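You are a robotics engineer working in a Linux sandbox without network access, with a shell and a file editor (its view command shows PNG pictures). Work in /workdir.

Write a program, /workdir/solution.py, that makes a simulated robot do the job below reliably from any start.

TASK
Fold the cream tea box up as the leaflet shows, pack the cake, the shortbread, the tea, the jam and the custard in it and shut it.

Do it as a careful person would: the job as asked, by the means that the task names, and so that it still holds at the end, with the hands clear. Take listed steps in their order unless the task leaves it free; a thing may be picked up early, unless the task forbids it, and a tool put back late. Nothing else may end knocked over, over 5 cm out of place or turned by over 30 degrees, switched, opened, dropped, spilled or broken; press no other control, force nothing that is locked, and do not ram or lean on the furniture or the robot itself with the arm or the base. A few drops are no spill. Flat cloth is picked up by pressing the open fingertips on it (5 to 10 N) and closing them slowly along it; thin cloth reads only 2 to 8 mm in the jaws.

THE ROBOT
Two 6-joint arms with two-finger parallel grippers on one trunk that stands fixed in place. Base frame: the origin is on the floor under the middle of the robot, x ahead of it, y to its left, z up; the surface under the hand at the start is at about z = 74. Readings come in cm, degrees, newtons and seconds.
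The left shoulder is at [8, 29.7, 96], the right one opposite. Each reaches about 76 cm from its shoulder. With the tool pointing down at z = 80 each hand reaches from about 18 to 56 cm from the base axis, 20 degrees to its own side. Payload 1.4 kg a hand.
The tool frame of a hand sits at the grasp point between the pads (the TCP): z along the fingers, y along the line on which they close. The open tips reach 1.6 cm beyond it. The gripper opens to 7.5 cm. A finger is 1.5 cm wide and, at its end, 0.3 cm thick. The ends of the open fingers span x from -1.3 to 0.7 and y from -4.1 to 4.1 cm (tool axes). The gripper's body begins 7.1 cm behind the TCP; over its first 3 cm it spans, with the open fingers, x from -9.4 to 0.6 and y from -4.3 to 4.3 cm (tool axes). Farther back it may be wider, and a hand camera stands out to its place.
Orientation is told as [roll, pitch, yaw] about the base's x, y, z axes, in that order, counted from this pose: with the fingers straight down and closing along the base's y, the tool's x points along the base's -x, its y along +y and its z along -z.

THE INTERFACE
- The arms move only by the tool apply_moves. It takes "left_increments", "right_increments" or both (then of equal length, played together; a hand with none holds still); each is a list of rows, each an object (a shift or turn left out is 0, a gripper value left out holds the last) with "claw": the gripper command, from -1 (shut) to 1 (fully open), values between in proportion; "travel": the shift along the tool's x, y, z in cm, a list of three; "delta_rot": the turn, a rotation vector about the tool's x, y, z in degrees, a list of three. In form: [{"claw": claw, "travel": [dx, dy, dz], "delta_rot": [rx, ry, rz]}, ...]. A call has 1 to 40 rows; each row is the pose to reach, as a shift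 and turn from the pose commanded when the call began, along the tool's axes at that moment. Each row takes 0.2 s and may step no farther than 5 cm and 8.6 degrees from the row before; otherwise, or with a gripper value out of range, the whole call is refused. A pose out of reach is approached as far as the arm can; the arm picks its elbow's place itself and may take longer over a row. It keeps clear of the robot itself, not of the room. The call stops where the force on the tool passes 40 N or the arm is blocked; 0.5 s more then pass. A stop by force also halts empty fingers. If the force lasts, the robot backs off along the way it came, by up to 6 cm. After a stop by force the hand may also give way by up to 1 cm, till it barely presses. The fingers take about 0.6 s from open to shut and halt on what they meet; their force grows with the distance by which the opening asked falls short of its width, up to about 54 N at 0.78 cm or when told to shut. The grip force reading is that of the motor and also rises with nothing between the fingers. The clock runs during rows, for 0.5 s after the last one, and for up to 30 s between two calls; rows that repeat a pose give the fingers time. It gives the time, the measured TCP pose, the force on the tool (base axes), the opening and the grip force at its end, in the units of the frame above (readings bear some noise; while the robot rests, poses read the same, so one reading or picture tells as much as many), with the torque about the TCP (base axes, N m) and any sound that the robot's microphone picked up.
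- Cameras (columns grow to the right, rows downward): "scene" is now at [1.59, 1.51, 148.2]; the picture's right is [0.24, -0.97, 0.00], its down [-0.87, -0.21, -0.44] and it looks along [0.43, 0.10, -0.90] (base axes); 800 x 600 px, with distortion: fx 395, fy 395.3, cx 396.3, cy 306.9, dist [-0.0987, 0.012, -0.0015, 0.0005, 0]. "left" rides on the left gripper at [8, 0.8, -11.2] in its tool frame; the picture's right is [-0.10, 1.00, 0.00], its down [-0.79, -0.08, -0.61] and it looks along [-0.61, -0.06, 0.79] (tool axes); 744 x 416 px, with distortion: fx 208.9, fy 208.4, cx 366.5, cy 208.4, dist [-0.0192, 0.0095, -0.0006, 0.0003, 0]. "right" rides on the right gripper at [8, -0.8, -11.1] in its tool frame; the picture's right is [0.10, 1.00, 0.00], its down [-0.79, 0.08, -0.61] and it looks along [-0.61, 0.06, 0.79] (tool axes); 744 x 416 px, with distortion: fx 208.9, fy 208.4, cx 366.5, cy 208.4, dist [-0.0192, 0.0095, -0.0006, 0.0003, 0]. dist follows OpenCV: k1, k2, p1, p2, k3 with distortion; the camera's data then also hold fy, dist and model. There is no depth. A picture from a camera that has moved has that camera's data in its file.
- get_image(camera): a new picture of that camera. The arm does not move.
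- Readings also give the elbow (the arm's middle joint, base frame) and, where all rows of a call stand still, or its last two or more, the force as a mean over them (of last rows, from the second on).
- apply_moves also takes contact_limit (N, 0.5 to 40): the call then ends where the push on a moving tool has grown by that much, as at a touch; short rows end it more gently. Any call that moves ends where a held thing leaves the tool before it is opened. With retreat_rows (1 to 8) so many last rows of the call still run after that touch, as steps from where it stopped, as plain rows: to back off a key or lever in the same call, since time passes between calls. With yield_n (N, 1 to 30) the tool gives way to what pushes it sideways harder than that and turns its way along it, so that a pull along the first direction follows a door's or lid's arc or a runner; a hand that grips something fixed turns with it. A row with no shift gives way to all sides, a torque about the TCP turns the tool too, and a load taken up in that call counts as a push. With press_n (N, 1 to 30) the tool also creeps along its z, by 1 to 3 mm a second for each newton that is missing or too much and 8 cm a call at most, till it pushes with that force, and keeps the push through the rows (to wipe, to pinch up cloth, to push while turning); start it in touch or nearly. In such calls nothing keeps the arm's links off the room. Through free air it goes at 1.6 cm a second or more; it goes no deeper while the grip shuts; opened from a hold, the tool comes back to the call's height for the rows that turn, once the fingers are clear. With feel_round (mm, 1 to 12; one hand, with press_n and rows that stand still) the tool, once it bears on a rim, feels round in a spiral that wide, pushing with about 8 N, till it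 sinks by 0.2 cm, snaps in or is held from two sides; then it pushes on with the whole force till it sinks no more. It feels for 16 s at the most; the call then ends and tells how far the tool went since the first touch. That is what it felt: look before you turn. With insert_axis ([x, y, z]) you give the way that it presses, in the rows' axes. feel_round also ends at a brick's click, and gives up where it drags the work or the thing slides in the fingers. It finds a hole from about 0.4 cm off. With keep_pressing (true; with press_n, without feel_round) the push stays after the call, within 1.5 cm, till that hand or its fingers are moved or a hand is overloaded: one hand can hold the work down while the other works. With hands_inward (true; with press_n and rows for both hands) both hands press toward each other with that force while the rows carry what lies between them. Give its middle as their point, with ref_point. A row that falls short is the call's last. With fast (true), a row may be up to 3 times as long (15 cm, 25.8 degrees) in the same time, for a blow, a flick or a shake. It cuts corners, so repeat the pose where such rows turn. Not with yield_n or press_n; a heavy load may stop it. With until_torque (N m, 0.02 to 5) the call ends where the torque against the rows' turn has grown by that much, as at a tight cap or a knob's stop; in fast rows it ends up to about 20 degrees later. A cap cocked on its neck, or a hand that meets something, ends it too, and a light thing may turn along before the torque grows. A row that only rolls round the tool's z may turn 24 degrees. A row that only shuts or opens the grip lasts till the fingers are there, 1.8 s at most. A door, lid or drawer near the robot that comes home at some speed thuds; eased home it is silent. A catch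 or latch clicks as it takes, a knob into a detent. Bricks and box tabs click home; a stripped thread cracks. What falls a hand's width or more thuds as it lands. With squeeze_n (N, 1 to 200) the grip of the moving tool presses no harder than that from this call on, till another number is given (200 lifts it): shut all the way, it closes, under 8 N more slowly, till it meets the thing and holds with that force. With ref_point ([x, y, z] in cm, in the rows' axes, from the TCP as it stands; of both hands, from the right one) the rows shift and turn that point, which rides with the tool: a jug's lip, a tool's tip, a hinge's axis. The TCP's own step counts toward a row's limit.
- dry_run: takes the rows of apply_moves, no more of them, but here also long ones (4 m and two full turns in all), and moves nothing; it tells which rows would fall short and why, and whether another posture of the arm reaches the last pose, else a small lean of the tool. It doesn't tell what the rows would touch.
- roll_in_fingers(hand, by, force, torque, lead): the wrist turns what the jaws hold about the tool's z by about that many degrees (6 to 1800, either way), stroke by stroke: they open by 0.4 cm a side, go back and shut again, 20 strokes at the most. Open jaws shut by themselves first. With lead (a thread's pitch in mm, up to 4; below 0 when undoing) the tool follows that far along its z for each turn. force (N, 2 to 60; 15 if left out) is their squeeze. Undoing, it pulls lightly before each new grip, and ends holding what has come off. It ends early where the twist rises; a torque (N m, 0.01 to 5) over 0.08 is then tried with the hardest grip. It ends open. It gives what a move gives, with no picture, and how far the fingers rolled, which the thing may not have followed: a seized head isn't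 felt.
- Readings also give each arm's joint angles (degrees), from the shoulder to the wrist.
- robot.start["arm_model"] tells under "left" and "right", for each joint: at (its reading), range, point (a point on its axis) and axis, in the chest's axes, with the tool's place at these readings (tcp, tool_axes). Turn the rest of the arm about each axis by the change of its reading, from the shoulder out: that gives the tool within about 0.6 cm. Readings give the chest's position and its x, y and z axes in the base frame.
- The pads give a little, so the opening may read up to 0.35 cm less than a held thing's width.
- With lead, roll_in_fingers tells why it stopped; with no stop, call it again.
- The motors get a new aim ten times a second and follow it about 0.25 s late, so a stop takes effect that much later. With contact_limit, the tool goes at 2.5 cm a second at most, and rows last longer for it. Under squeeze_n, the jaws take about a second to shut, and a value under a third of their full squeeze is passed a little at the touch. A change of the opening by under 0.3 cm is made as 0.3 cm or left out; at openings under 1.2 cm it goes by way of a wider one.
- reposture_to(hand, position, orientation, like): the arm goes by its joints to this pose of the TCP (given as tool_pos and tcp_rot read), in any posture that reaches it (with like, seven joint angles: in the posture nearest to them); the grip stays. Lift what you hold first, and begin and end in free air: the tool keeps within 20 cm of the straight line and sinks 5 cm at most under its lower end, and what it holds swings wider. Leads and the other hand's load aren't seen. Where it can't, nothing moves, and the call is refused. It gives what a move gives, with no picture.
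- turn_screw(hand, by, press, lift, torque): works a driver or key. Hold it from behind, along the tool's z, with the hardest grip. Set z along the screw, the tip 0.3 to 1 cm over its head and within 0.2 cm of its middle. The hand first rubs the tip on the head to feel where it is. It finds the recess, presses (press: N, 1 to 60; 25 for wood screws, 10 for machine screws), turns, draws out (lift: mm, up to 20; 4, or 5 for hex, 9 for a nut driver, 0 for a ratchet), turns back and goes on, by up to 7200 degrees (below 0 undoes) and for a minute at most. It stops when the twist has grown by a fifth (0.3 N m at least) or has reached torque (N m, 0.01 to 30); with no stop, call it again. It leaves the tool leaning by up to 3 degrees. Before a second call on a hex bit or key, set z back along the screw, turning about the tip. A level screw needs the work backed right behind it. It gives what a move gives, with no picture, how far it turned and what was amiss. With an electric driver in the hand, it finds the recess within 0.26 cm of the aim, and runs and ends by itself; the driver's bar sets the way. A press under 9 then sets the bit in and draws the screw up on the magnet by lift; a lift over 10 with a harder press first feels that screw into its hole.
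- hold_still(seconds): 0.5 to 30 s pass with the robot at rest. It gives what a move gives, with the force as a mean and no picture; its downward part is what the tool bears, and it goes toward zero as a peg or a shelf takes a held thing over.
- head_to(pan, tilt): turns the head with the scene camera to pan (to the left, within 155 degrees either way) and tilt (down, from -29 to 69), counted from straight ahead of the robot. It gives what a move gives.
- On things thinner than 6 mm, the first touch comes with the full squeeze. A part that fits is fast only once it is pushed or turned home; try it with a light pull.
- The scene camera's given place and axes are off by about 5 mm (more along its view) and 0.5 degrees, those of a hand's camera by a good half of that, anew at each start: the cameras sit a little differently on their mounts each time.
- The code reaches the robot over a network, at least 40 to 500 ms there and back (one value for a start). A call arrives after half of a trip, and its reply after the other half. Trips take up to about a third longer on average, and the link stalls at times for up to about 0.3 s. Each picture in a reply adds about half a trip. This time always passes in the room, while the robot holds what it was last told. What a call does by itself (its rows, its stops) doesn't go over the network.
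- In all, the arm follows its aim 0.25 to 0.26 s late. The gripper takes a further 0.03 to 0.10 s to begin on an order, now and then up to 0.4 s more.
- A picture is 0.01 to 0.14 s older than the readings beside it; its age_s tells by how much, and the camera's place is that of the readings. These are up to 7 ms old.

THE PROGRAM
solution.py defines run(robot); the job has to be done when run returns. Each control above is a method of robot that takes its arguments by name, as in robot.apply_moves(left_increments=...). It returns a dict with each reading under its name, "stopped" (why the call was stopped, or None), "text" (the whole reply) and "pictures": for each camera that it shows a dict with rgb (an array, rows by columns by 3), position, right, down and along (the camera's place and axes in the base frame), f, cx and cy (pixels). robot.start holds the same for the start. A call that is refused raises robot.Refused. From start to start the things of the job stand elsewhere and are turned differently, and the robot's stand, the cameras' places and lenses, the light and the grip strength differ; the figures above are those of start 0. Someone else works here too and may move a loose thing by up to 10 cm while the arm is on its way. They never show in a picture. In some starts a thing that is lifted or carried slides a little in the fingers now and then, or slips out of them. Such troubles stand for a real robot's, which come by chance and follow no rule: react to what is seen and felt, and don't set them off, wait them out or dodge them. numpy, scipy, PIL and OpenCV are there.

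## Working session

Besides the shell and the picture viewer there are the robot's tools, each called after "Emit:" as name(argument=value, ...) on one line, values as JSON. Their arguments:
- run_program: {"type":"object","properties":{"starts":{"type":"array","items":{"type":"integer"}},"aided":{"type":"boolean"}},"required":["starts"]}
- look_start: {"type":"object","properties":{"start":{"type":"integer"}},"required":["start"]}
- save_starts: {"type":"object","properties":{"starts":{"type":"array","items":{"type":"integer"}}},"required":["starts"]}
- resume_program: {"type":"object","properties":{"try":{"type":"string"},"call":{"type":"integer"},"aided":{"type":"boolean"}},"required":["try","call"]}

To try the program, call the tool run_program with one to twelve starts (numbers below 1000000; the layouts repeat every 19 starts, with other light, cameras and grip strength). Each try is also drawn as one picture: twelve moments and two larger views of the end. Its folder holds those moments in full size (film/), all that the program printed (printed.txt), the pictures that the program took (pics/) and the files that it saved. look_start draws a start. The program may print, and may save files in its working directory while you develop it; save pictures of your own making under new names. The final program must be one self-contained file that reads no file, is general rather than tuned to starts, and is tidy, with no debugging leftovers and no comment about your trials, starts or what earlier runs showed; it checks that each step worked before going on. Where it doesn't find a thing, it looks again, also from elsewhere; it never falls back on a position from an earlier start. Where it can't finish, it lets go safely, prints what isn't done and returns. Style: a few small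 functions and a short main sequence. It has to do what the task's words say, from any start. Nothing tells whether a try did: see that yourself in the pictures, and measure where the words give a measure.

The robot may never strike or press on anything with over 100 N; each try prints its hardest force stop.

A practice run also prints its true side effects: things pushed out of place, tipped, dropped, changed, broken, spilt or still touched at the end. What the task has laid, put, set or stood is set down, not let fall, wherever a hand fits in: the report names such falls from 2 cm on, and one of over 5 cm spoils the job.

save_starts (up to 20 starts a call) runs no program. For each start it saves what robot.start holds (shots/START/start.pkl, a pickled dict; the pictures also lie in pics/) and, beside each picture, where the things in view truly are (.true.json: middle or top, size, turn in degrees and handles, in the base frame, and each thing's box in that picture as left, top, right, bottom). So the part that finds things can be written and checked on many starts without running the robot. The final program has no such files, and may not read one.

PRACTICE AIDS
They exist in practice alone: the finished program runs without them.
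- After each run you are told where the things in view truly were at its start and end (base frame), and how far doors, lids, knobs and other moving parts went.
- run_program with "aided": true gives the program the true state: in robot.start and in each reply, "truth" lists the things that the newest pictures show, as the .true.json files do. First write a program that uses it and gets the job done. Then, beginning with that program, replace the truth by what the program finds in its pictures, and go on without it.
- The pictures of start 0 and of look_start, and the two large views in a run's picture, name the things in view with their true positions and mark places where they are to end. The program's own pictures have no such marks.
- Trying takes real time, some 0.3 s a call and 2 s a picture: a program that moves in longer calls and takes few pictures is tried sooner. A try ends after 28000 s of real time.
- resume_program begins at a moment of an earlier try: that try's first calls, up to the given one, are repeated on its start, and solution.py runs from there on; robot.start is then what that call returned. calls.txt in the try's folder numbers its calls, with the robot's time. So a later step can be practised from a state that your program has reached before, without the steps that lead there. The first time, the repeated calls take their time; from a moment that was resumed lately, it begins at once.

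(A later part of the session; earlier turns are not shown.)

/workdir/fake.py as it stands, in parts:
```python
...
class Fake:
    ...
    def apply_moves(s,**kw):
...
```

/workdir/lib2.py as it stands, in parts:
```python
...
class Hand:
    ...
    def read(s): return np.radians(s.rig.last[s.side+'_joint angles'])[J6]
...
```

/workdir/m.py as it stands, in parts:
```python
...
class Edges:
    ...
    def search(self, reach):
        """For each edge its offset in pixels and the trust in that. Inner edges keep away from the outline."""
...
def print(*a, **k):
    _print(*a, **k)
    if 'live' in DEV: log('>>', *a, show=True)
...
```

```bash
cd /workdir; cat > t37.py <<'E'
"""cake grips"""
import sys,glob,re
for d in sorted(sum([glob.glob(f'runs/{int(r):03d}_start*') for r in sys.argv[1:]],[])):
    try: L=open(d+'/moves.log').read().split('\n')
    except: continue
    out=[]
    for i,l in enumerate(L):
        if re.match(r'\d+ pick\+1\d',l) and ' w ' in l:
            seq=[m for m in L[i+1:i+4] if ' put+1' in m]
            if seq and re.search(r'\| cak',seq[0]):
                g=re.search(r' w (\S+) (\S+)',l); prev=re.search(r' w (\S+) (\S+)',[m for m in L[:i] if ' w ' in m][-1])
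                out.append(f"{prev[1]}>{g[1]}/{g[2]}"+('CRACK' if 'crack' in L[i-1] else ''))
    print(d[5:],*out)
E
python3 t37.py 75 76 77 79 82 83; grep -l crack runs/*/moves.log; ls runs/083_start68; grep -i -n "broke\|dent\|crack" runs/083_start68/*.txt | cut -c1-300 | head
```

```text
075_start11
075_start19
075_start20
075_start22
075_start23
075_start26
075_start6
075_start8
076_start12
076_start13
076_start14
076_start15
076_start16
076_start19
076_start20
076_start23
077_start10 7.49>3.95/2.3 7.49>3.91/6.0
077_start11 7.5>3.92/5.9 7.48>3.86/4.8
077_start15 7.5>3.95/2.6
077_start17 7.5>3.96/3.4 5.25>3.91/6.7
077_start18 7.32>3.79/6.2 7.49>3.84/3.2 5.26>4.06/5.8
077_start19 7.49>3.95/3.2
077_start23 7.51>3.94/3.3
077_start9 7.5>3.98/3.5 7.5>3.96/2.8
079_start11 7.5>3.89/6.8 7.5>3.95/3.9
079_start18 7.49>3.96/2.8 7.49>3.96/2.5
079_start19 5.28>3.91/6.3
079_start23 7.51>3.94/3.4 5.3>3.91/5.7
079_start39 7.37>3.86/5.4 5.27>3.83/6.8
079_start40 7.5>3.94/3.3
079_start41 7.37>3.91/6.4 7.49>3.95/3.0
079_start43 7.48>3.9/6.5
079_start45 7.5>3.89/5.5
079_start46 7.49>3.96/2.4 7.46>3.89/6.3
082_start47 7.51>3.92/5.7 7.51>3.97/2.6
082_start48 7.46>3.89/6.4 7.49>3.89/6.0
082_start50 7.48>3.89/6.5
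082_start51 7.5>3.91/5.7 7.5>3.9/5.4 7.5>3.95/3.1
082_start52 7.5>3.96/2.5 7.5>3.96/2.9
082_start53 7.5>3.95/3.1
082_start54 7.28>3.96/3.1
082_start55 7.5>3.96/2.3 7.49>3.92/7.5
082_start62 7.49>3.9/6.4 7.47>3.9/6.8
082_start63 7.35>4.1/7.0 7.5>3.95/2.7
083_start54
083_start57 7.5>3.96/4.1
083_start58 7.49>3.91/6.9 5.32>4.1/3.0
083_start59 7.5>3.97/3.2
083_start60 7.29>3.96/3.3 7.5>3.96/2.8
083_start61 7.49>3.98/2.3 5.3>3.87/4.8
083_start64 7.5>3.94/3.0 7.25>3.94/4.6
083_start65 7.33>3.9/6.5 7.46>3.9/7.0
083_start68 7.51>3.55/6.5CRACK 7.47>3.59/4.7
083_start75 7.35>3.99/2.4 7.5>3.96/3.5
runs/083_start68/moves.log
calls.txt
film
film.png
look_0168.pkl
look_0188.pkl
look_0221.pkl
look_0239.pkl
look_0250.pkl
look_0265.pkl
look_0274.pkl
look_0289.pkl
look_0309.pkl
look_0327.pkl
look_0342.pkl
look_0360.pkl
look_0375.pkl
look_0392.pkl
look_0421.pkl
look_0442.pkl
look_0455.pkl
look_0497.pkl
look_0506.pkl
look_0526.pkl
look_0543.pkl
look_0557.pkl
look_0573.pkl
look_0586.pkl
look_0605.pkl
look_0623.pkl
look_0641.pkl
look_0652.pkl
look_0670.pkl
look_0683.pkl
look_0689.pkl
look_0718.pkl
look_0744.pkl
look_0769.pkl
look_0794.pkl
look_0820.pkl
look_0853.pkl
mark_01.pkl
mark_02.pkl
mark_03.pkl
mark_04.pkl
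mark_05.pkl
mark_06.pkl
mark_07.pkl
mark_08.pkl
mark_09.pkl
mark_10.pkl
mark_11.pkl
mark_12.pkl
mark_13.pkl
mark_14.pkl
mark_15.pkl
mark_16.pkl
mark_17.pkl
mark_18.pkl
mark_19.pkl
mark_20.pkl
mark_21.pkl
mark_22.pkl
mark_23.pkl
mark_24.pkl
mark_25.pkl
mark_26.pkl
mark_27.pkl
mark_28.pkl
mark_29.pkl
mark_30.pkl
mark_31.pkl
mark_32.pkl
mark_33.pkl
mark_34.pkl
mark_35.pkl
mark_36.pkl
mark_37.pkl
mark_38.pkl
mark_39.pkl
mark_40.pkl
mark_41.pkl
moves.log
pics
printed.txt
shot_0008_scene.pkl
shot_0010_right.pkl
shot_0012_right.pkl
shot_0014_right.pkl
shot_0016_right.pkl
shot_0019_left.pkl
shot_0021_left.pkl
shot_0023_left.pkl
shot_0025_scene.pkl
shot_0027_left.pkl
shot_0043_scene.pkl
shot_0049_left.pkl
shot_0061_scene.pkl
shot_0064_left.pkl
shot_0079_scene.pkl
shot_0084_left.pkl
shot_0099_scene.pkl
shot_0105_left.pkl
shot_0121_scene.pkl
shot_0127_left.pkl
shot_0145_scene.pkl
shot_0167_scene.pkl
shot_0168_right.pkl
shot_0187_scene.pkl
shot_0188_right.pkl
shot_0190_right.pkl
shot_0192_right.pkl
shot_0194_right.pkl
shot_0196_right.pkl
shot_0210_left.pkl
shot_0212_left.pkl
shot_0214_left.pkl
shot_0220_scene.pkl
shot_0221_left.pkl
shot_0238_scene.pkl
shot_0239_left.pkl
shot_0249_scene.pkl
shot_0250_left.pkl
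shot_0264_scene.pkl
shot_0265_right.pkl
shot_0273_scene.pkl
shot_0274_right.pkl
shot_0288_scene.pkl
shot_0289_right.pkl
shot_0308_scene.pkl
shot_0309_right.pkl
shot_0326_scene.pkl
shot_0327_right.pkl
shot_0341_scene.pkl
shot_0342_right.pkl
shot_0359_scene.pkl
shot_0360_right.pkl
shot_0374_scene.pkl
shot_0375_right.pkl
shot_0391_scene.pkl
shot_0392_right.pkl
shot_0394_scene.pkl
shot_0420_scene.pkl
shot_0421_left.pkl
shot_0441_scene.pkl
shot_0442_left.pkl
shot_0454_scene.pkl
shot_0455_left.pkl
shot_0496_scene.pkl
shot_0497_left.pkl
shot_0505_scene.pkl
shot_0506_left.pkl
shot_0508_scene.pkl
shot_0525_scene.pkl
shot_0526_right.pkl
shot_0542_scene.pkl
shot_0543_right.pkl
shot_0556_scene.pkl
shot_0557_right.pkl
shot_0572_scene.pkl
shot_0573_right.pkl
shot_0585_scene.pkl
shot_0586_right.pkl
shot_0604_scene.pkl
shot_0605_right.pkl
shot_0622_scene.pkl
shot_0623_right.pkl
shot_0640_scene.pkl
shot_0641_right.pkl
shot_0651_scene.pkl
shot_0652_right.pkl
shot_0669_scene.pkl
shot_0670_right.pkl
shot_0682_scene.pkl
shot_0683_right.pkl
shot_0686_scene.pkl
shot_0688_scene.pkl
shot_0689_left.pkl
shot_0693_left.pkl
shot_0711_scene.pkl
shot_0713_left.pkl
shot_0715_scene.pkl
shot_0717_scene.pkl
shot_0718_left.pkl
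shot_0723_left.pkl
shot_0739_scene.pkl
shot_0741_scene.pkl
shot_0743_scene.pkl
shot_0744_left.pkl
shot_0749_left.pkl
shot_0764_scene.pkl
shot_0766_scene.pkl
shot_0768_scene.pkl
shot_0769_left.pkl
shot_0773_left.pkl
shot_0789_scene.pkl
shot_0791_scene.pkl
shot_0793_scene.pkl
shot_0794_left.pkl
shot_0798_left.pkl
shot_0817_scene.pkl
shot_0819_scene.pkl
shot_0820_left.pkl
shot_0852_scene.pkl
shot_0853_left.pkl
shot_0854_scene.pkl
solution.py
steps.log
```

```bash
cd /workdir; cat src/dev.py | sed -n 1,139p; sed -n 66,70p runs/083_start68/calls.txt | cut -c1-400; tail -5 runs/083_start68/printed.txt | cut -c1-300
```

```text
# ---- development helpers
import pickle, base64, zlib, time, sys
np.set_printoptions(suppress=True, precision=1, linewidth=250)
TRUTH, CALLS, LAST, DEV = {}, [0], {}, dict(depth=0, index=0, cheat=False, stop=999, first=0, quiet=False, t0=time.time())
def log(*a, show=False):
    text = re.sub(r'\[ ', '[', re.sub(r' +', ' ', ' '.join(map(str, a)))).replace(' ]', ']')
    if not DEV['quiet']: open('moves.log', 'a').write(text + '\n')
    if show: open('steps.log', 'a').write(text + '\n')
_print, DEV_LINE = print, sys._getframe().f_lineno - 12
def print(*a, **k):
    _print(*a, **k)
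    if 'live' in DEV: log('>>', *a, show=True)
class Spy:
    def __init__(s, robot, calls=0):
        s.r, s.start = robot, robot.start; CALLS[0] = calls; s.eat(robot.start)
    def eat(s, r):
        for t in r.get('truth', []) or []: TRUTH[t['name'].replace('cream tea box ', '')] = {**t, 'call': CALLS[0]}
    def __getattr__(s, name):
        f = getattr(s.r, name)
        if not callable(f) or name == 'Refused': return f
        def g(**kw):
            r = f(**kw); CALLS[0] += 1; s.eat(r)
            if name not in ('get_image', 'dry_run'):
                ex = [l for l in r['text'].split('\n') if l and not l.startswith(('left_', 'right_', 'chest', 'head', 'clock', 'left joints allow', 'right joints allow', 'stops so far'))]
                if ex: log('   !!', CALLS[0], where(), *[e.replace('; the commanded pose is now the measured one', '').replace(', approached as far as the arm can', '').replace(' (the readings are from after the stop)', '') for e in ex], show=True)
            return r
        return g
def where():
    f = sys._getframe()
    while f and (f.f_code.co_filename != where.__code__.co_filename or f.f_lineno >= DEV_LINE or f.f_code.co_name in ('play', 'move', 'trace', 'settle', 'reach', 'go', 'rise', 'wait', 'note', 'press', '<lambda>', 'resync')): f = f.f_back
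    return f'{f.f_code.co_name}+{f.f_lineno - f.f_code.co_firstlineno}' if f else '?'
TN = {'front': 'front wall', 'top': 'wall top', 'inner': 'inner wall', 'back': 'back wall', 'flap': 'lid flap', 'left wing': 'left lid wing', 'right wing': 'right lid wing'}
def tget(name): return TRUTH.get(TN.get(name, name)) or TRUTH.get(name)
def tang(name): return None if tget(name) is None else tget(name)['now']
def tpose():
    b = TRUTH['cream tea box']; return np.array([*b['centre'][:2], np.radians(b['yaw'] % 360 - 180)])
ab = lambda k: ''.join(w[0] for w in k.split()).upper() if ' ' in k else k
def changes():
    if 'cream tea box' not in TRUTH: return []
    box = TRUTH['cream tea box']; out = []
    if np.abs((tpose() - LAST.get('pose', 0)) * [1, 1, 10]).max() > .15: out += [str(tpose() * [1, 1, 57.3])]; LAST['pose'] = tpose()
    if box['tilt'] or box['centre'][2] > 74.35: out += [f"TILT {box['tilt']} z {box['centre'][2]}"]
    for n in BLANK.NAMES[1:]:
        if tang(n) is not None and abs(tang(n) - LAST.get(n, 0)) > (.4 if n in FRONT and (tang('inner') or 0) > 80 else 1.5): out += [f'{ab(n)}:{tang(n):.0f}']; LAST[n] = tang(n)
    for t in TREATS:
        if t.name in TRUTH:
            c = np.array(TRUTH[t.name]['centre'])
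            if np.abs(c - LAST.get(t.name, 0)).max() > .3: out += [t.name[:3], c, f"tilt{TRUTH[t.name]['tilt']}" if TRUTH[t.name]['tilt'] else '']; LAST[t.name] = c
    return out
def compare(rig, names=()):
    b = rig.belief
    if 'cream tea box' not in TRUTH: return [b.x[:3] * [1, 1, 57.3]] + [f'{ab(n)}:{b.angle(n):.0f}' for n in names]
    stale = lambda n: '?' if tget(n)['call'] < CALLS[0] - 1 else ''
    return [tpose() * [1, 1, 57.3], 'err', (b.x[:3] - tpose()) * [1, 1, 57.3]] + [f'{ab(n)}:{tang(n):.0f}{stale(n)}/{b.angle(n):.0f}' for n in BLANK.NAMES[1:] if tang(n) is not None and (n in names or abs(tang(n) - b.angle(n)) > 7)]
def tips(rig, hand, tag=''):
    o, B = rig.belief.box(); w = float(hand.reading('opening')); a = hand.aimed()
    log(CALLS[0], tag, hand.side[0], 'aim', (a.point - o) @ B, 'tips', *[(hand.where([0, k * w / 2, 1.6]) - o) @ B for k in ((1, -1) if w > .5 else (0,))], 'F', (hand.reading('wrist_force') @ B).round(), 'w', w, hand.reading('gripper_force'), '|', *changes())
def frozen(rig):
    rig.belief.readings = {k: v for k, v in rig.belief.readings.items() if k not in ('pictures', 'text', 'truth')}
    robot, rig.robot = rig.robot, None
    def plain(o):
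        if isinstance(o, (Rig, Hand, Belief, Chain)): return ('obj', type(o).__name__, id(o), {k: plain(v) for k, v in o.__dict__.items()})
        if isinstance(o, Treat): return ('treat', o.name)
        if isinstance(o, dict): return {plain(k): plain(v) for k, v in o.items()}
        if isinstance(o, tuple) and hasattr(o, '_fields'): return ('nt', type(o).__name__, [plain(v) for v in o])
        if isinstance(o, tuple): return tuple(map(plain, o))
        return o
    d = pickle.dumps((plain(rig), CALLS[0], TRUTH)); rig.robot = robot; return d
def thaw(data):
    seen = {}
    def rich(o):
        tag = o[0] if isinstance(o, tuple) and o and isinstance(o[0], str) else ''
        if tag == 'obj':
            if o[2] not in seen:
                seen[o[2]] = x = object.__new__(globals()[o[1]]); x.__dict__.update({k: rich(v) for k, v in o[3].items()})
            return seen[o[2]]
        if tag == 'treat': return next(t for t in TREATS if t.name == o[1])
        if tag == 'nt': return globals()[o[1]](*[rich(v) for v in o[2]])
        if isinstance(o, dict): return {rich(k): rich(v) for k, v in o.items()}
        if isinstance(o, tuple): return tuple(map(rich, o))
        return o
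    p, calls, truth = pickle.loads(data); return rich(p), calls, truth
def begin(robot):
    DEV.update(live=1, depth=0, index=0, first=0)
    if 'SAVED' not in globals() or robot.start['clock'] < .1: return _Rig(Spy(robot))
    DEV['first'], data = SAVED[min(SAVED, key=lambda c: abs(c - robot.start['clock']))]
    rig, calls, truth = thaw(zlib.decompress(base64.b64decode(data))); TRUTH.update(truth); rig.robot = Spy(robot, calls)
    return rig
_Rig, _picture, _move, _look, _run = Rig, Rig.picture, Rig.move, look, run
def picture(rig, name):
    pic = rig.listen(rig.robot.get_image(camera=name))['pictures'][name]
    open(f'shot_{CALLS[0]:04d}_{name}.pkl', 'wb').write(pickle.dumps((name, {**pic, 'rgb': cv2.imencode('.png', pic['rgb'])[1]}, frozen(rig))))
    return rig.belief.view(name, pic)
def move(rig, hand, *a, **k):
    try: _move(rig, hand, *a, **k)
    finally: tips(rig, hand, where())
Rig.picture, Rig.move = picture, move
def load_shot(f):
    name, pic, fr = pickle.load(open(f, 'rb')); pic['rgb'] = cv2.imdecode(pic['rgb'], 1); rig, calls, truth = thaw(fr)
    TRUTH.clear(); TRUTH.update(truth); CALLS[0] = calls; return rig, name, pic
_scan = Belief.scan
def scan(self, *a):
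    DEV['share'] = _scan(self, *a); return DEV['share']
Belief.scan = scan
def look(rig, hand, names=(), guesses=()):
    before = frozen(rig); first = CALLS[0]; _look(rig, hand, names, guesses); b = rig.belief
    pickle.dump((first, CALLS[0], hand.side, names, list(guesses), before), open(f'look_{CALLS[0]:04d}.pkl', 'wb'))
    log('  look', CALLS[0], f'{DEV["share"]:.2f}', *compare(rig, names), show=True)
    if DEV['cheat']:
        for n in BLANK.NAMES[1:]:
            if tang(n) is not None and tget(n)['call'] >= CALLS[0] - 1 and abs(tang(n) - b.angle(n)) > 5: b.expect(n, tang(n), 2)
class Enough(Exception): pass
def stage(f):
    def g(rig, *a, **k):
        if DEV['depth'] == 0:
            DEV['index'] += 1; i = DEV['index']
            if i < DEV['first']: return None
            open(f'mark_{i:02d}.pkl', 'wb').write(frozen(rig))
            if i >= DEV['stop']: raise Enough
        if DEV['depth'] == 0 and f.__name__ not in ('park', 'calibrate', 'feel', 'look', 'inspect') or f.__name__ == 'persist':
            log(f"#{DEV['index']}", a[0] if a and isinstance(a[0], str) else 'pack ' + a[0].name if f.__name__ == 'pack_treat' else f.__name__, f"c{CALLS[0]} t{rig.belief.readings['clock']:.0f}", show=True)
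        DEV['depth'] += 1
        try: return f(rig, *a, **k)
        finally: DEV['depth'] -= 1
    return g
for _n in ('find_box', 'calibrate', 'park', 'clear_the_way', 'slide_box', 'feel', 'look', 'persist', 'lift_front_edge', 'pack_treat', 'inspect'): globals()[_n] = stage(globals()[_n])
def run(robot):
    global Rig
    rig = begin(robot)
    class Given(_Rig):
        def __new__(cls, robot):
            global Rig
            Rig = _Rig; return rig
    Rig = Given
    try: _run(robot)
    except Enough: pass
    log('end', CALLS[0], f"t{rig.belief.readings['clock']:.0f} real {time.time() - DEV['t0']:.0f} cpu {time.process_time():.0f}", *compare(rig), show=True)
66 123.7 s apply_moves
67 124.9 s apply_moves
68 130.2 s apply_moves
69 131.4 s apply_moves
70 133.8 s apply_moves
Stopped while trying to set the cake aside: the fingers are empty
The box is folded, packed and shut.
```

```bash
cd /workdir; cat > solution.py <<'E'
import re
def run(robot):
    def claw(w): return 2*w/7.5-1
    def go(w, n, **o):
        r = robot.apply_moves(left_increments=[{'claw': claw(w)}]*n, **o)
        return r
    def show(r): return f"{r['left_opening']:.2f}/{r['left_gripper_force']:.1f}" + ('!' if 'crack' in r['text'] else '') + f"@{r['clock']-show.t:.1f}"
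    def trial(name, n, start, steps):
        out = []
        for i in range(n):
            r = go(start, 3, squeeze_n=200); show.t = r['clock']
            s = []
            for w, rows, sq in steps:
                r = go(w, rows, squeeze_n=sq); s.append(show(r))
            out.append('>'.join(s))
        print(name, *out)
    trial('sq1', 6, 7.5, [(0, 9, 1)])
    trial('sq2', 8, 7.5, [(0, 9, 2)])
    trial('pos3.92', 8, 7.5, [(3.92, 9, 3.5)])
    trial('pos3.88', 8, 7.5, [(3.88, 9, 3.5)])
    trial('two', 8, 7.5, [(4.4, 9, 3.5), (0, 5, 3)])
    trial('sq2.5', 8, 7.5, [(0, 9, 2.5)])
    trial('sq3.5', 12, 7.5, [(0, 9, 3.5)])
E
```

```text
(no output)
```

Emit:
resume_program(try="083_start68", call=52)

```text
start 68: the program ran to its end; ended at 496 s after 124 calls; force stops 0; side effects: tb cake broken; tb cake is still touched; picture: runs/084_start68/film.png
truly, at the start (base frame, cm): cream tea box middle [40.7, -27.3, 74.1], turned 164.0 degrees; cake middle [35.2, 6.7, 75.2], turned 151.0 degrees; cream tea box inside top [40.6, -27.4, 74.3], turned 164.0 degrees; shortbread middle [56.6, 3.1, 75.0], turned 117.0 degrees; tea middle [30.9, -2.9, 74.9], turned -91.0 degrees; jam middle [40.1, 17.2, 75.0], turned 150.0 degrees; custard middle [49.4, 2.5, 75.2], turned 7.0 degrees; cream tea box right front ear middle [31.8, -13.6, 74.1], turned to -0.0 degrees (shut 90.0, open 0.0); cream tea box right side middle [28.8, -23.9, 74.1], turned to 0.0 degrees (shut 90.0, open 0.0); cream tea box front wall middle [43.7, -16.9, 74.1], turned to -0.0 degrees (shut 90.0, open 0.0); cream tea box wall top middle [44.5, -14.0, 74.1], turned to -0.0 degrees (shut 90.0, open 0.0); cream tea box inner wall middle [45.3, -11.2, 74.1], turned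 to -0.0 degrees (shut 90.0, open 0.0); cream tea box right back ear middle [25.9, -34.2, 74.1], turned to 0.0 degrees (shut 90.0, open 0.0); cream tea box back wall middle [37.7, -37.7, 74.1], turned to -0.0 degrees (shut 90.0, open 0.0); cream tea box left front ear middle [55.5, -20.3, 74.1], turned to -0.0 degrees (shut 90.0, open 0.0); cream tea box left side middle [52.5, -30.7, 74.1], turned to 0.0 degrees (shut 90.0, open 0.0)
truly, at the end (base frame, cm): cream tea box middle [40.7, -27.3, 74.1], turned 164.0 degrees; cake middle [35.1, 6.7, 75.2], turned 146.0 degrees; cream tea box inside top [40.6, -27.4, 74.3], turned 164.0 degrees; shortbread middle [56.6, 3.1, 75.0], turned 117.0 degrees; tea middle [30.9, -2.9, 74.9], turned -91.0 degrees; jam middle [29.9, 29.9, 75.0], turned 164.0 degrees; custard middle [49.4, 2.5, 75.2], turned 7.0 degrees; cream tea box right front ear middle [31.8, -13.6, 74.1], turned to -0.0 degrees (shut 90.0, open 0.0); cream tea box inner wall middle [45.3, -11.2, 74.1], turned to -0.0 degrees (shut 90.0, open 0.0); cream tea box wall top middle [44.5, -14.0, 74.1], turned to -0.0 degrees (shut 90.0, open 0.0); cream tea box front wall middle [43.7, -16.9, 74.1], turned to -0.0 degrees (shut 90.0, open 0.0); cream tea box right lid wing middle [24.0, -44.8, 74.1], turned to 0.0 degrees (shut 90.0, open 0.0); cream tea box lid middle [34.9, -47.6, 74.1], turned to 0.0 degrees (shut 90.0, open 0.0); cream tea box lid flap middle [32.2, -57.1, 74.1], turned to 0.0 degrees (shut 90.0, open 0.0); cream tea box right back ear middle [25.9, -34.2, 74.1], turned to 0.0 degrees (shut 90.0, open 0.0); cream tea box right side middle [28.8, -23.9, 74.1], turned to 0.0 degrees (shut 90.0, open 0.0)
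truly, parts that move: cream tea box right front ear turns from 90 (shut) to 0 (open) degrees: -0 at the start, -0 to -0 on the way, -0 at the end; cream tea box right side turns from 90 (shut) to 0 (open) degrees: 0 at the start, 0 to 0 on the way, 0 at the end; cream tea box front wall turns from 90 (shut) to 0 (open) degrees: -0 at the start, -0 to -0 on the way, -0 at the end; cream tea box wall top turns from 90 (shut) to 0 (open) degrees: -0 at the start, -0 to -0 on the way, -0 at the end; cream tea box inner wall turns from 90 (shut) to 0 (open) degrees: -0 at the start, -0 to -0 on the way, -0 at the end; cream tea box right back ear turns from 90 (shut) to 0 (open) degrees: 0 at the start, 0 to 0 on the way, 0 at the end; cream tea box back wall turns from 90 (shut) to 0 (open) degrees: -0 at the start, -0 to -0 on the way, -0 at the end; cream tea box left front ear turns from 90 (shut) to 0 (open) degrees: -0 at the start, -0 to -0 on the way, -0 at the end
sq1 3.96/2.4@4.8 3.92/3.7@5.0 3.96/2.8@5.0 3.96/2.0@5.0 3.96/2.6@5.0 3.96/2.2@4.8
sq2 3.96/2.9@5.0 3.96/2.5@5.0 3.96/2.4@5.0 3.96/2.2@5.0 3.96/2.7@5.1 3.96/2.4@5.0 3.96/2.6@5.0 3.96/2.6@5.1
pos3.92 3.96/2.3@4.6 3.96/1.7@4.6 3.92/3.6@4.6 3.96/3.0@4.6 3.96/2.0@4.6 3.89/7.7@5.0 3.89/6.0@4.8 3.89/6.2@4.8
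pos3.88 3.89/6.0@3.5 3.89/5.2@3.6 3.92/2.6@4.6 3.96/2.3@4.6 3.85/10.9@3.3 3.96/2.6@4.6 3.96/2.3@4.7 3.96/2.1@4.6
two 4.37/0.1@4.4>3.89/7.2@6.6 4.37/0.1@4.4>3.44/4.1!@7.1 4.33/0.0@4.6>3.44/6.0@7.1 4.37/0.0@4.4>3.48/6.0@6.8 4.37/0.0@4.5>3.48/6.3@6.9 4.48/0.0@4.4>3.37/7.1@7.0 4.51/0.1@4.4>3.40/5.2@7.0 4.37/0.0@4.5>3.33/7.0@7.6
sq2.5 3.37/4.7@5.4 3.37/3.8@5.4 3.37/3.7@5.5 3.33/6.6@5.4 3.37/3.4@5.4 3.37/2.9@5.2 3.33/3.9@5.4 3.37/3.4@5.3
sq3.5 3.29/5.9@5.4 3.33/3.6@5.4 3.37/2.3@5.2 3.29/6.8@5.4 3.37/2.8@5.3 3.37/3.0@5.4 3.37/2.5@5.2 3.33/4.0@5.4 3.33/4.4@5.4 3.29/7.5@5.4 3.37/2.5@5.4 3.33/3.6@5.3
```

```bash
cd /workdir; python3 - <<'E'
s=open('solution.py').read()
s=s[:s.index("    trial('sq1'")]+"""    trial('sq1', 25, 7.5, [(0, 9, 1)])
    trial('sq1 from5.3', 20, 5.3, [(0, 9, 1)])
    trial('sq2', 25, 7.5, [(0, 9, 2)])
    trial('sq2 from5.3', 20, 5.3, [(0, 9, 2)])
    trial('sq3', 15, 7.5, [(0, 9, 3)])
"""
s=s.replace(""" + f"@{r['clock']-show.t:.1f}\"""","")
open('solution.py','w').write(s)
E
```

```text
(no output)
```

Emit:
resume_program(try="083_start68", call=52)

```text
start 68: the program ran to its end; ended at 772 s after 210 calls; force stops 0; side effects: tb cake broken; tb cake is still touched; picture: runs/085_start68/film.png
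truly, at the start (base frame, cm): cream tea box middle [40.7, -27.3, 74.1], turned 164.0 degrees; cake middle [35.2, 6.7, 75.2], turned 151.0 degrees; cream tea box inside top [40.6, -27.4, 74.3], turned 164.0 degrees; shortbread middle [56.6, 3.1, 75.0], turned 117.0 degrees; tea middle [30.9, -2.9, 74.9], turned -91.0 degrees; jam middle [40.1, 17.2, 75.0], turned 150.0 degrees; custard middle [49.4, 2.5, 75.2], turned 7.0 degrees; cream tea box right front ear middle [31.8, -13.6, 74.1], turned to -0.0 degrees (shut 90.0, open 0.0); cream tea box right side middle [28.8, -23.9, 74.1], turned to 0.0 degrees (shut 90.0, open 0.0); cream tea box front wall middle [43.7, -16.9, 74.1], turned to -0.0 degrees (shut 90.0, open 0.0); cream tea box wall top middle [44.5, -14.0, 74.1], turned to -0.0 degrees (shut 90.0, open 0.0); cream tea box inner wall middle [45.3, -11.2, 74.1], turned to -0.0 degrees (shut 90.0, open 0.0); cream tea box right back ear middle [25.9, -34.2, 74.1], turned to 0.0 degrees (shut 90.0, open 0.0); cream tea box back wall middle [37.7, -37.7, 74.1], turned to -0.0 degrees (shut 90.0, open 0.0); cream tea box left front ear middle [55.5, -20.3, 74.1], turned to -0.0 degrees (shut 90.0, open 0.0); cream tea box left side middle [52.5, -30.7, 74.1], turned to 0.0 degrees (shut 90.0, open 0.0)
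truly, at the end (base frame, cm): cream tea box middle [40.7, -27.3, 74.1], turned 164.0 degrees; cake middle [35.1, 6.7, 75.2], turned 146.0 degrees; cream tea box inside top [40.6, -27.4, 74.3], turned 164.0 degrees; shortbread middle [56.6, 3.1, 75.0], turned 117.0 degrees; tea middle [30.9, -2.9, 74.9], turned -91.0 degrees; jam middle [29.9, 29.9, 75.0], turned 164.0 degrees; custard middle [49.4, 2.5, 75.2], turned 7.0 degrees; cream tea box right front ear middle [31.8, -13.6, 74.1], turned to -0.0 degrees (shut 90.0, open 0.0); cream tea box inner wall middle [45.3, -11.2, 74.1], turned to -0.0 degrees (shut 90.0, open 0.0); cream tea box wall top middle [44.5, -14.0, 74.1], turned to -0.0 degrees (shut 90.0, open 0.0); cream tea box front wall middle [43.7, -16.9, 74.1], turned to -0.0 degrees (shut 90.0, open 0.0); cream tea box right lid wing middle [24.0, -44.8, 74.1], turned to 0.0 degrees (shut 90.0, open 0.0); cream tea box lid middle [34.9, -47.6, 74.1], turned to 0.0 degrees (shut 90.0, open 0.0); cream tea box right back ear middle [25.9, -34.2, 74.1], turned to 0.0 degrees (shut 90.0, open 0.0); cream tea box lid flap middle [32.2, -57.1, 74.1], turned to 0.0 degrees (shut 90.0, open 0.0); cream tea box right side middle [28.8, -23.9, 74.1], turned to 0.0 degrees (shut 90.0, open 0.0)
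truly, parts that move: cream tea box right front ear turns from 90 (shut) to 0 (open) degrees: -0 at the start, -0 to -0 on the way, -0 at the end; cream tea box right side turns from 90 (shut) to 0 (open) degrees: 0 at the start, 0 to 0 on the way, 0 at the end; cream tea box front wall turns from 90 (shut) to 0 (open) degrees: -0 at the start, -0 to -0 on the way, -0 at the end; cream tea box wall top turns from 90 (shut) to 0 (open) degrees: -0 at the start, -0 to -0 on the way, -0 at the end; cream tea box inner wall turns from 90 (shut) to 0 (open) degrees: -0 at the start, -0 to -0 on the way, -0 at the end; cream tea box right back ear turns from 90 (shut) to 0 (open) degrees: 0 at the start, 0 to 0 on the way, 0 at the end; cream tea box back wall turns from 90 (shut) to 0 (open) degrees: -0 at the start, -0 to -0 on the way, -0 at the end; cream tea box left front ear turns from 90 (shut) to 0 (open) degrees: -0 at the start, -0 to -0 on the way, -0 at the end
sq1 3.96/2.4 3.92/3.7 3.96/2.8 3.96/2.0 3.96/2.6 3.96/2.2 3.96/2.9 3.96/2.5 3.96/2.4 3.96/2.2 3.96/2.7 3.96/2.4 3.96/2.6 3.96/2.6 3.96/2.3 3.96/2.5 3.96/2.6 3.96/3.0 3.96/2.3 3.89/5.4 3.92/2.3 3.96/2.8 3.96/2.6 3.96/3.0 3.96/2.6
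sq1 from5.3 3.92/4.6 3.48/5.4! 3.55/1.9 3.51/4.3 3.55/1.3 3.51/3.8 3.51/4.8 3.48/5.6 3.37/5.9 3.40/2.8 3.37/5.8 3.33/5.9 3.33/6.0 3.33/5.4 3.29/5.5 3.29/5.9 3.29/6.0 3.26/6.2 3.26/5.6 3.26/5.7
sq2 3.26/5.8 3.22/6.5 3.26/5.0 3.26/4.5 3.22/6.5 3.29/1.2 3.18/6.7 3.18/6.4 3.26/2.3 3.18/5.5 3.18/6.4 3.18/5.6 3.18/6.5 3.18/6.5 3.18/6.1 3.18/6.0 3.18/6.6 3.18/6.4 3.18/6.6 3.15/6.5 3.15/6.2 3.15/6.3 3.15/5.9 3.22/3.1 3.15/6.3
sq2 from5.3 3.18/6.0 3.18/5.6 3.22/1.8 3.18/4.6 3.22/2.0 3.15/6.9 3.15/6.5 3.15/6.1 3.22/3.1 3.18/4.1 3.22/1.4 3.15/6.8 3.15/6.3 3.15/5.7 3.22/3.1 3.22/1.6 3.18/3.9 3.18/4.4 3.18/5.9 3.18/5.7
sq3 3.15/7.0 3.15/7.1 3.15/6.8 3.15/7.1 3.15/7.0 3.22/3.0 3.15/6.9 3.15/6.1 3.15/6.6 3.15/6.3 3.22/2.6 3.15/6.8 3.22/2.9 3.15/6.3 3.15/6.6
```

```bash
cd /workdir; python3 - <<'E'
s=open('solution.py').read()
s=s[:s.index("    trial('sq1'")]+"""    trial('first', 1, 7.5, [(0, 9, 1)])
    for w in (4.3, 4.05, 4.0, 3.96, 3.92, 3.88):
        trial(f'pos{w} from4.7', 10, 4.7, [(w, 3, 200)])
        trial(f'pos{w} from7.5', 6, 7.5, [(w, 3, 200)])
"""
open('solution.py','w').write(s)
E
```

```text
(no output)
```

Emit:
resume_program(try="083_start68", call=52)

```text
start 68: the program ran to its end; ended at 418 s after 194 calls; force stops 0; side effects: tb cake broken; picture: runs/086_start68/film.png
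truly, at the start (base frame, cm): cream tea box middle [40.7, -27.3, 74.1], turned 164.0 degrees; cake middle [35.2, 6.7, 75.2], turned 151.0 degrees; cream tea box inside top [40.6, -27.4, 74.3], turned 164.0 degrees; shortbread middle [56.6, 3.1, 75.0], turned 117.0 degrees; tea middle [30.9, -2.9, 74.9], turned -91.0 degrees; jam middle [40.1, 17.2, 75.0], turned 150.0 degrees; custard middle [49.4, 2.5, 75.2], turned 7.0 degrees; cream tea box right front ear middle [31.8, -13.6, 74.1], turned to -0.0 degrees (shut 90.0, open 0.0); cream tea box right side middle [28.8, -23.9, 74.1], turned to 0.0 degrees (shut 90.0, open 0.0); cream tea box front wall middle [43.7, -16.9, 74.1], turned to -0.0 degrees (shut 90.0, open 0.0); cream tea box wall top middle [44.5, -14.0, 74.1], turned to -0.0 degrees (shut 90.0, open 0.0); cream tea box inner wall middle [45.3, -11.2, 74.1], turned to -0.0 degrees (shut 90.0, open 0.0); cream tea box right back ear middle [25.9, -34.2, 74.1], turned to 0.0 degrees (shut 90.0, open 0.0); cream tea box back wall middle [37.7, -37.7, 74.1], turned to -0.0 degrees (shut 90.0, open 0.0); cream tea box left front ear middle [55.5, -20.3, 74.1], turned to -0.0 degrees (shut 90.0, open 0.0); cream tea box left side middle [52.5, -30.7, 74.1], turned to 0.0 degrees (shut 90.0, open 0.0)
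truly, at the end (base frame, cm): cream tea box middle [40.7, -27.3, 74.1], turned 164.0 degrees; cake middle [35.1, 6.6, 75.2], turned 146.0 degrees; cream tea box inside top [40.6, -27.4, 74.3], turned 164.0 degrees; shortbread middle [56.6, 3.1, 75.0], turned 117.0 degrees; tea middle [30.9, -2.9, 74.9], turned -91.0 degrees; jam middle [29.9, 29.9, 75.0], turned 164.0 degrees; custard middle [49.4, 2.5, 75.2], turned 7.0 degrees; cream tea box right front ear middle [31.8, -13.6, 74.1], turned to -0.0 degrees (shut 90.0, open 0.0); cream tea box inner wall middle [45.3, -11.2, 74.1], turned to -0.0 degrees (shut 90.0, open 0.0); cream tea box wall top middle [44.5, -14.0, 74.1], turned to -0.0 degrees (shut 90.0, open 0.0); cream tea box front wall middle [43.7, -16.9, 74.1], turned to -0.0 degrees (shut 90.0, open 0.0); cream tea box right lid wing middle [24.0, -44.8, 74.1], turned to 0.0 degrees (shut 90.0, open 0.0); cream tea box lid middle [34.9, -47.6, 74.1], turned to 0.0 degrees (shut 90.0, open 0.0); cream tea box right back ear middle [25.9, -34.2, 74.1], turned to 0.0 degrees (shut 90.0, open 0.0); cream tea box lid flap middle [32.2, -57.1, 74.1], turned to 0.0 degrees (shut 90.0, open 0.0); cream tea box right side middle [28.8, -23.9, 74.1], turned to 0.0 degrees (shut 90.0, open 0.0)
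truly, parts that move: cream tea box right front ear turns from 90 (shut) to 0 (open) degrees: -0 at the start, -0 to -0 on the way, -0 at the end; cream tea box right side turns from 90 (shut) to 0 (open) degrees: 0 at the start, 0 to 0 on the way, 0 at the end; cream tea box front wall turns from 90 (shut) to 0 (open) degrees: -0 at the start, -0 to -0 on the way, -0 at the end; cream tea box wall top turns from 90 (shut) to 0 (open) degrees: -0 at the start, -0 to -0 on the way, -0 at the end; cream tea box inner wall turns from 90 (shut) to 0 (open) degrees: -0 at the start, -0 to -0 on the way, -0 at the end; cream tea box right back ear turns from 90 (shut) to 0 (open) degrees: 0 at the start, 0 to 0 on the way, 0 at the end; cream tea box back wall turns from 90 (shut) to 0 (open) degrees: -0 at the start, -0 to -0 on the way, -0 at the end; cream tea box left front ear turns from 90 (shut) to 0 (open) degrees: -0 at the start, -0 to -0 on the way, -0 at the end
first 3.96/2.4
pos4.3 from4.7 4.25/0.1 4.25/0.2 4.25/0.1 4.25/0.0 4.25/0.1 4.25/0.2 4.25/0.1 4.25/0.1 4.25/0.1 4.25/0.1
pos4.3 from7.5 4.25/0.0 4.25/0.1 4.25/0.1 4.25/0.1 4.25/0.0 4.25/0.1
pos4.05 from4.7 4.03/0.5 4.03/0.0 4.07/0.0 4.07/0.0 4.07/0.1 4.07/0.0 4.07/0.1 4.07/0.1 4.07/0.3 4.07/0.2
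pos4.05 from7.5 4.07/0.4 4.07/0.1 4.07/0.6 4.07/0.1 4.07/0.0 4.07/0.1
pos4.0 from4.7 4.00/0.8 4.00/0.6 4.00/1.0 4.00/0.4 4.00/0.2 4.00/0.0 4.00/0.0 4.00/0.1 4.00/0.0 4.00/0.2
pos4.0 from7.5 4.00/0.2 4.00/0.6 4.00/0.2 4.00/0.1 4.00/0.6 4.00/0.2
pos3.96 from4.7 4.00/0.2 4.00/0.0 4.00/0.1 4.00/0.1 4.00/0.0 4.00/0.1 4.00/0.1 4.00/0.1 3.96/2.3 3.96/1.2
pos3.96 from7.5 4.00/1.0 4.00/0.5 4.00/0.1 4.00/0.5 4.00/1.0 4.00/0.1
pos3.92 from4.7 3.96/2.6 3.85/9.4 3.85/9.6 3.85/9.5 3.85/9.4 3.85/9.0 3.96/0.1! 3.96/0.1 3.96/0.0 3.96/0.0
pos3.92 from7.5 3.96/0.0 3.96/0.0 3.96/0.1 3.96/0.0 3.96/0.0 3.96/0.1
pos3.88 from4.7 3.85/0.1 3.85/0.0 3.85/0.1 3.85/0.1 3.85/0.0 3.85/0.1 3.85/0.0 3.85/0.0 3.85/0.0 3.85/0.2
pos3.88 from7.5 3.85/0.0 3.85/0.0 3.85/0.0 3.85/0.0 3.85/0.1 3.85/0.1
```

```bash
cd /workdir; cat > solution.py <<'E'
import numpy as np
def run(robot):
    rng = np.random.default_rng(1)
    def go(w, n, **o):
        return robot.apply_moves(left_increments=[{'claw': 2*w/7.5-1}]*n, **o)
    def show(r): return f"{r['left_opening']:.2f}/{r['left_gripper_force']:.1f}" + ('!' if 'crack' in r['text'] else '')
    for after in (False, True):
        out = []
        for i in range(16):
            go(rng.uniform(5, 7.5), 1, squeeze_n=200)
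            for k, w in enumerate(np.arange(4.05 + rng.uniform(0, .05), 3.2, -0.05)):
                go(w + 0.5, 1)
                r = go(w, 3, squeeze_n=1)
                if r['left_gripper_force'] > 1.5 or 'crack' in r['text']: break
            s = f'{w:.2f}:' + show(r)
            if after: s += '>' + show(go(0, 5, squeeze_n=1))
            out.append(s)
        print(*out)
E
```

```text
(no output)
```

Emit:
resume_program(try="083_start68", call=52)

```text
start 68: the program ran to its end; ended at 280 s after 132 calls; force stops 0; side effects: tb cake is still touched; picture: runs/087_start68/film.png
truly, at the start (base frame, cm): cream tea box middle [40.7, -27.3, 74.1], turned 164.0 degrees; cake middle [35.2, 6.7, 75.2], turned 151.0 degrees; cream tea box inside top [40.6, -27.4, 74.3], turned 164.0 degrees; shortbread middle [56.6, 3.1, 75.0], turned 117.0 degrees; tea middle [30.9, -2.9, 74.9], turned -91.0 degrees; jam middle [40.1, 17.2, 75.0], turned 150.0 degrees; custard middle [49.4, 2.5, 75.2], turned 7.0 degrees; cream tea box right front ear middle [31.8, -13.6, 74.1], turned to -0.0 degrees (shut 90.0, open 0.0); cream tea box right side middle [28.8, -23.9, 74.1], turned to 0.0 degrees (shut 90.0, open 0.0); cream tea box front wall middle [43.7, -16.9, 74.1], turned to -0.0 degrees (shut 90.0, open 0.0); cream tea box wall top middle [44.5, -14.0, 74.1], turned to -0.0 degrees (shut 90.0, open 0.0); cream tea box inner wall middle [45.3, -11.2, 74.1], turned to -0.0 degrees (shut 90.0, open 0.0); cream tea box right back ear middle [25.9, -34.2, 74.1], turned to 0.0 degrees (shut 90.0, open 0.0); cream tea box back wall middle [37.7, -37.7, 74.1], turned to -0.0 degrees (shut 90.0, open 0.0); cream tea box left front ear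 middle [55.5, -20.3, 74.1], turned to -0.0 degrees (shut 90.0, open 0.0); cream tea box left side middle [52.5, -30.7, 74.1], turned to 0.0 degrees (shut 90.0, open 0.0)
truly, at the end (base frame, cm): cream tea box middle [40.7, -27.3, 74.1], turned 164.0 degrees; cake middle [35.2, 6.7, 75.2], turned 146.0 degrees; cream tea box inside top [40.6, -27.4, 74.3], turned 164.0 degrees; shortbread middle [56.6, 3.1, 75.0], turned 117.0 degrees; tea middle [30.9, -2.9, 74.9], turned -91.0 degrees; jam middle [29.9, 29.9, 75.0], turned 164.0 degrees; custard middle [49.4, 2.5, 75.2], turned 7.0 degrees; cream tea box right front ear middle [31.8, -13.6, 74.1], turned to -0.0 degrees (shut 90.0, open 0.0); cream tea box inner wall middle [45.3, -11.2, 74.1], turned to -0.0 degrees (shut 90.0, open 0.0); cream tea box wall top middle [44.5, -14.0, 74.1], turned to -0.0 degrees (shut 90.0, open 0.0); cream tea box front wall middle [43.7, -16.9, 74.1], turned to -0.0 degrees (shut 90.0, open 0.0); cream tea box right lid wing middle [24.0, -44.8, 74.1], turned to 0.0 degrees (shut 90.0, open 0.0); cream tea box lid middle [34.9, -47.6, 74.1], turned to 0.0 degrees (shut 90.0, open 0.0); cream tea box lid flap middle [32.2, -57.1, 74.1], turned to 0.0 degrees (shut 90.0, open 0.0); cream tea box right back ear middle [25.9, -34.2, 74.1], turned to 0.0 degrees (shut 90.0, open 0.0); cream tea box right side middle [28.8, -23.9, 74.1], turned to 0.0 degrees (shut 90.0, open 0.0)
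truly, parts that move: cream tea box right front ear turns from 90 (shut) to 0 (open) degrees: -0 at the start, -0 to -0 on the way, -0 at the end; cream tea box right side turns from 90 (shut) to 0 (open) degrees: 0 at the start, 0 to 0 on the way, 0 at the end; cream tea box front wall turns from 90 (shut) to 0 (open) degrees: -0 at the start, -0 to -0 on the way, -0 at the end; cream tea box wall top turns from 90 (shut) to 0 (open) degrees: -0 at the start, -0 to -0 on the way, -0 at the end; cream tea box inner wall turns from 90 (shut) to 0 (open) degrees: -0 at the start, -0 to -0 on the way, -0 at the end; cream tea box right back ear turns from 90 (shut) to 0 (open) degrees: 0 at the start, 0 to 0 on the way, 0 at the end; cream tea box back wall turns from 90 (shut) to 0 (open) degrees: -0 at the start, -0 to -0 on the way, -0 at the end; cream tea box left front ear turns from 90 (shut) to 0 (open) degrees: -0 at the start, -0 to -0 on the way, -0 at the end
4.05:3.92/5.4 4.10:3.96/3.4 4.07:4.00/1.6 4.07:3.92/3.5 4.05:3.92/4.3 4.08:3.96/2.6 4.09:3.92/4.0 4.02:3.96/2.3 4.07:3.92/4.0 4.01:3.92/4.8 4.06:3.96/2.7 4.05:3.92/4.2 4.04:3.92/5.0 4.06:3.96/2.9 4.05:3.92/4.0 4.06:3.96/2.4
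4.09:3.92/3.5>3.92/3.9 4.05:3.96/2.2>3.96/1.8 4.08:3.92/4.2>3.92/3.4 4.05:3.92/5.1>3.92/5.0 4.04:3.89/5.3>3.89/5.6 4.06:3.96/2.9>3.96/2.3 4.08:3.92/4.7>3.92/4.7 4.09:3.96/2.6>3.96/2.3 4.04:3.92/3.8>3.92/4.0 4.09:3.96/2.7>3.96/1.8 4.09:3.92/3.3>3.92/2.8 4.00:3.92/4.6>3.92/5.3 4.09:3.96/1.9>3.96/2.7 4.07:3.92/4.4>3.92/4.3 4.05:3.89/4.9>3.89/4.9 4.09:3.96/2.5>3.96/2.4
```

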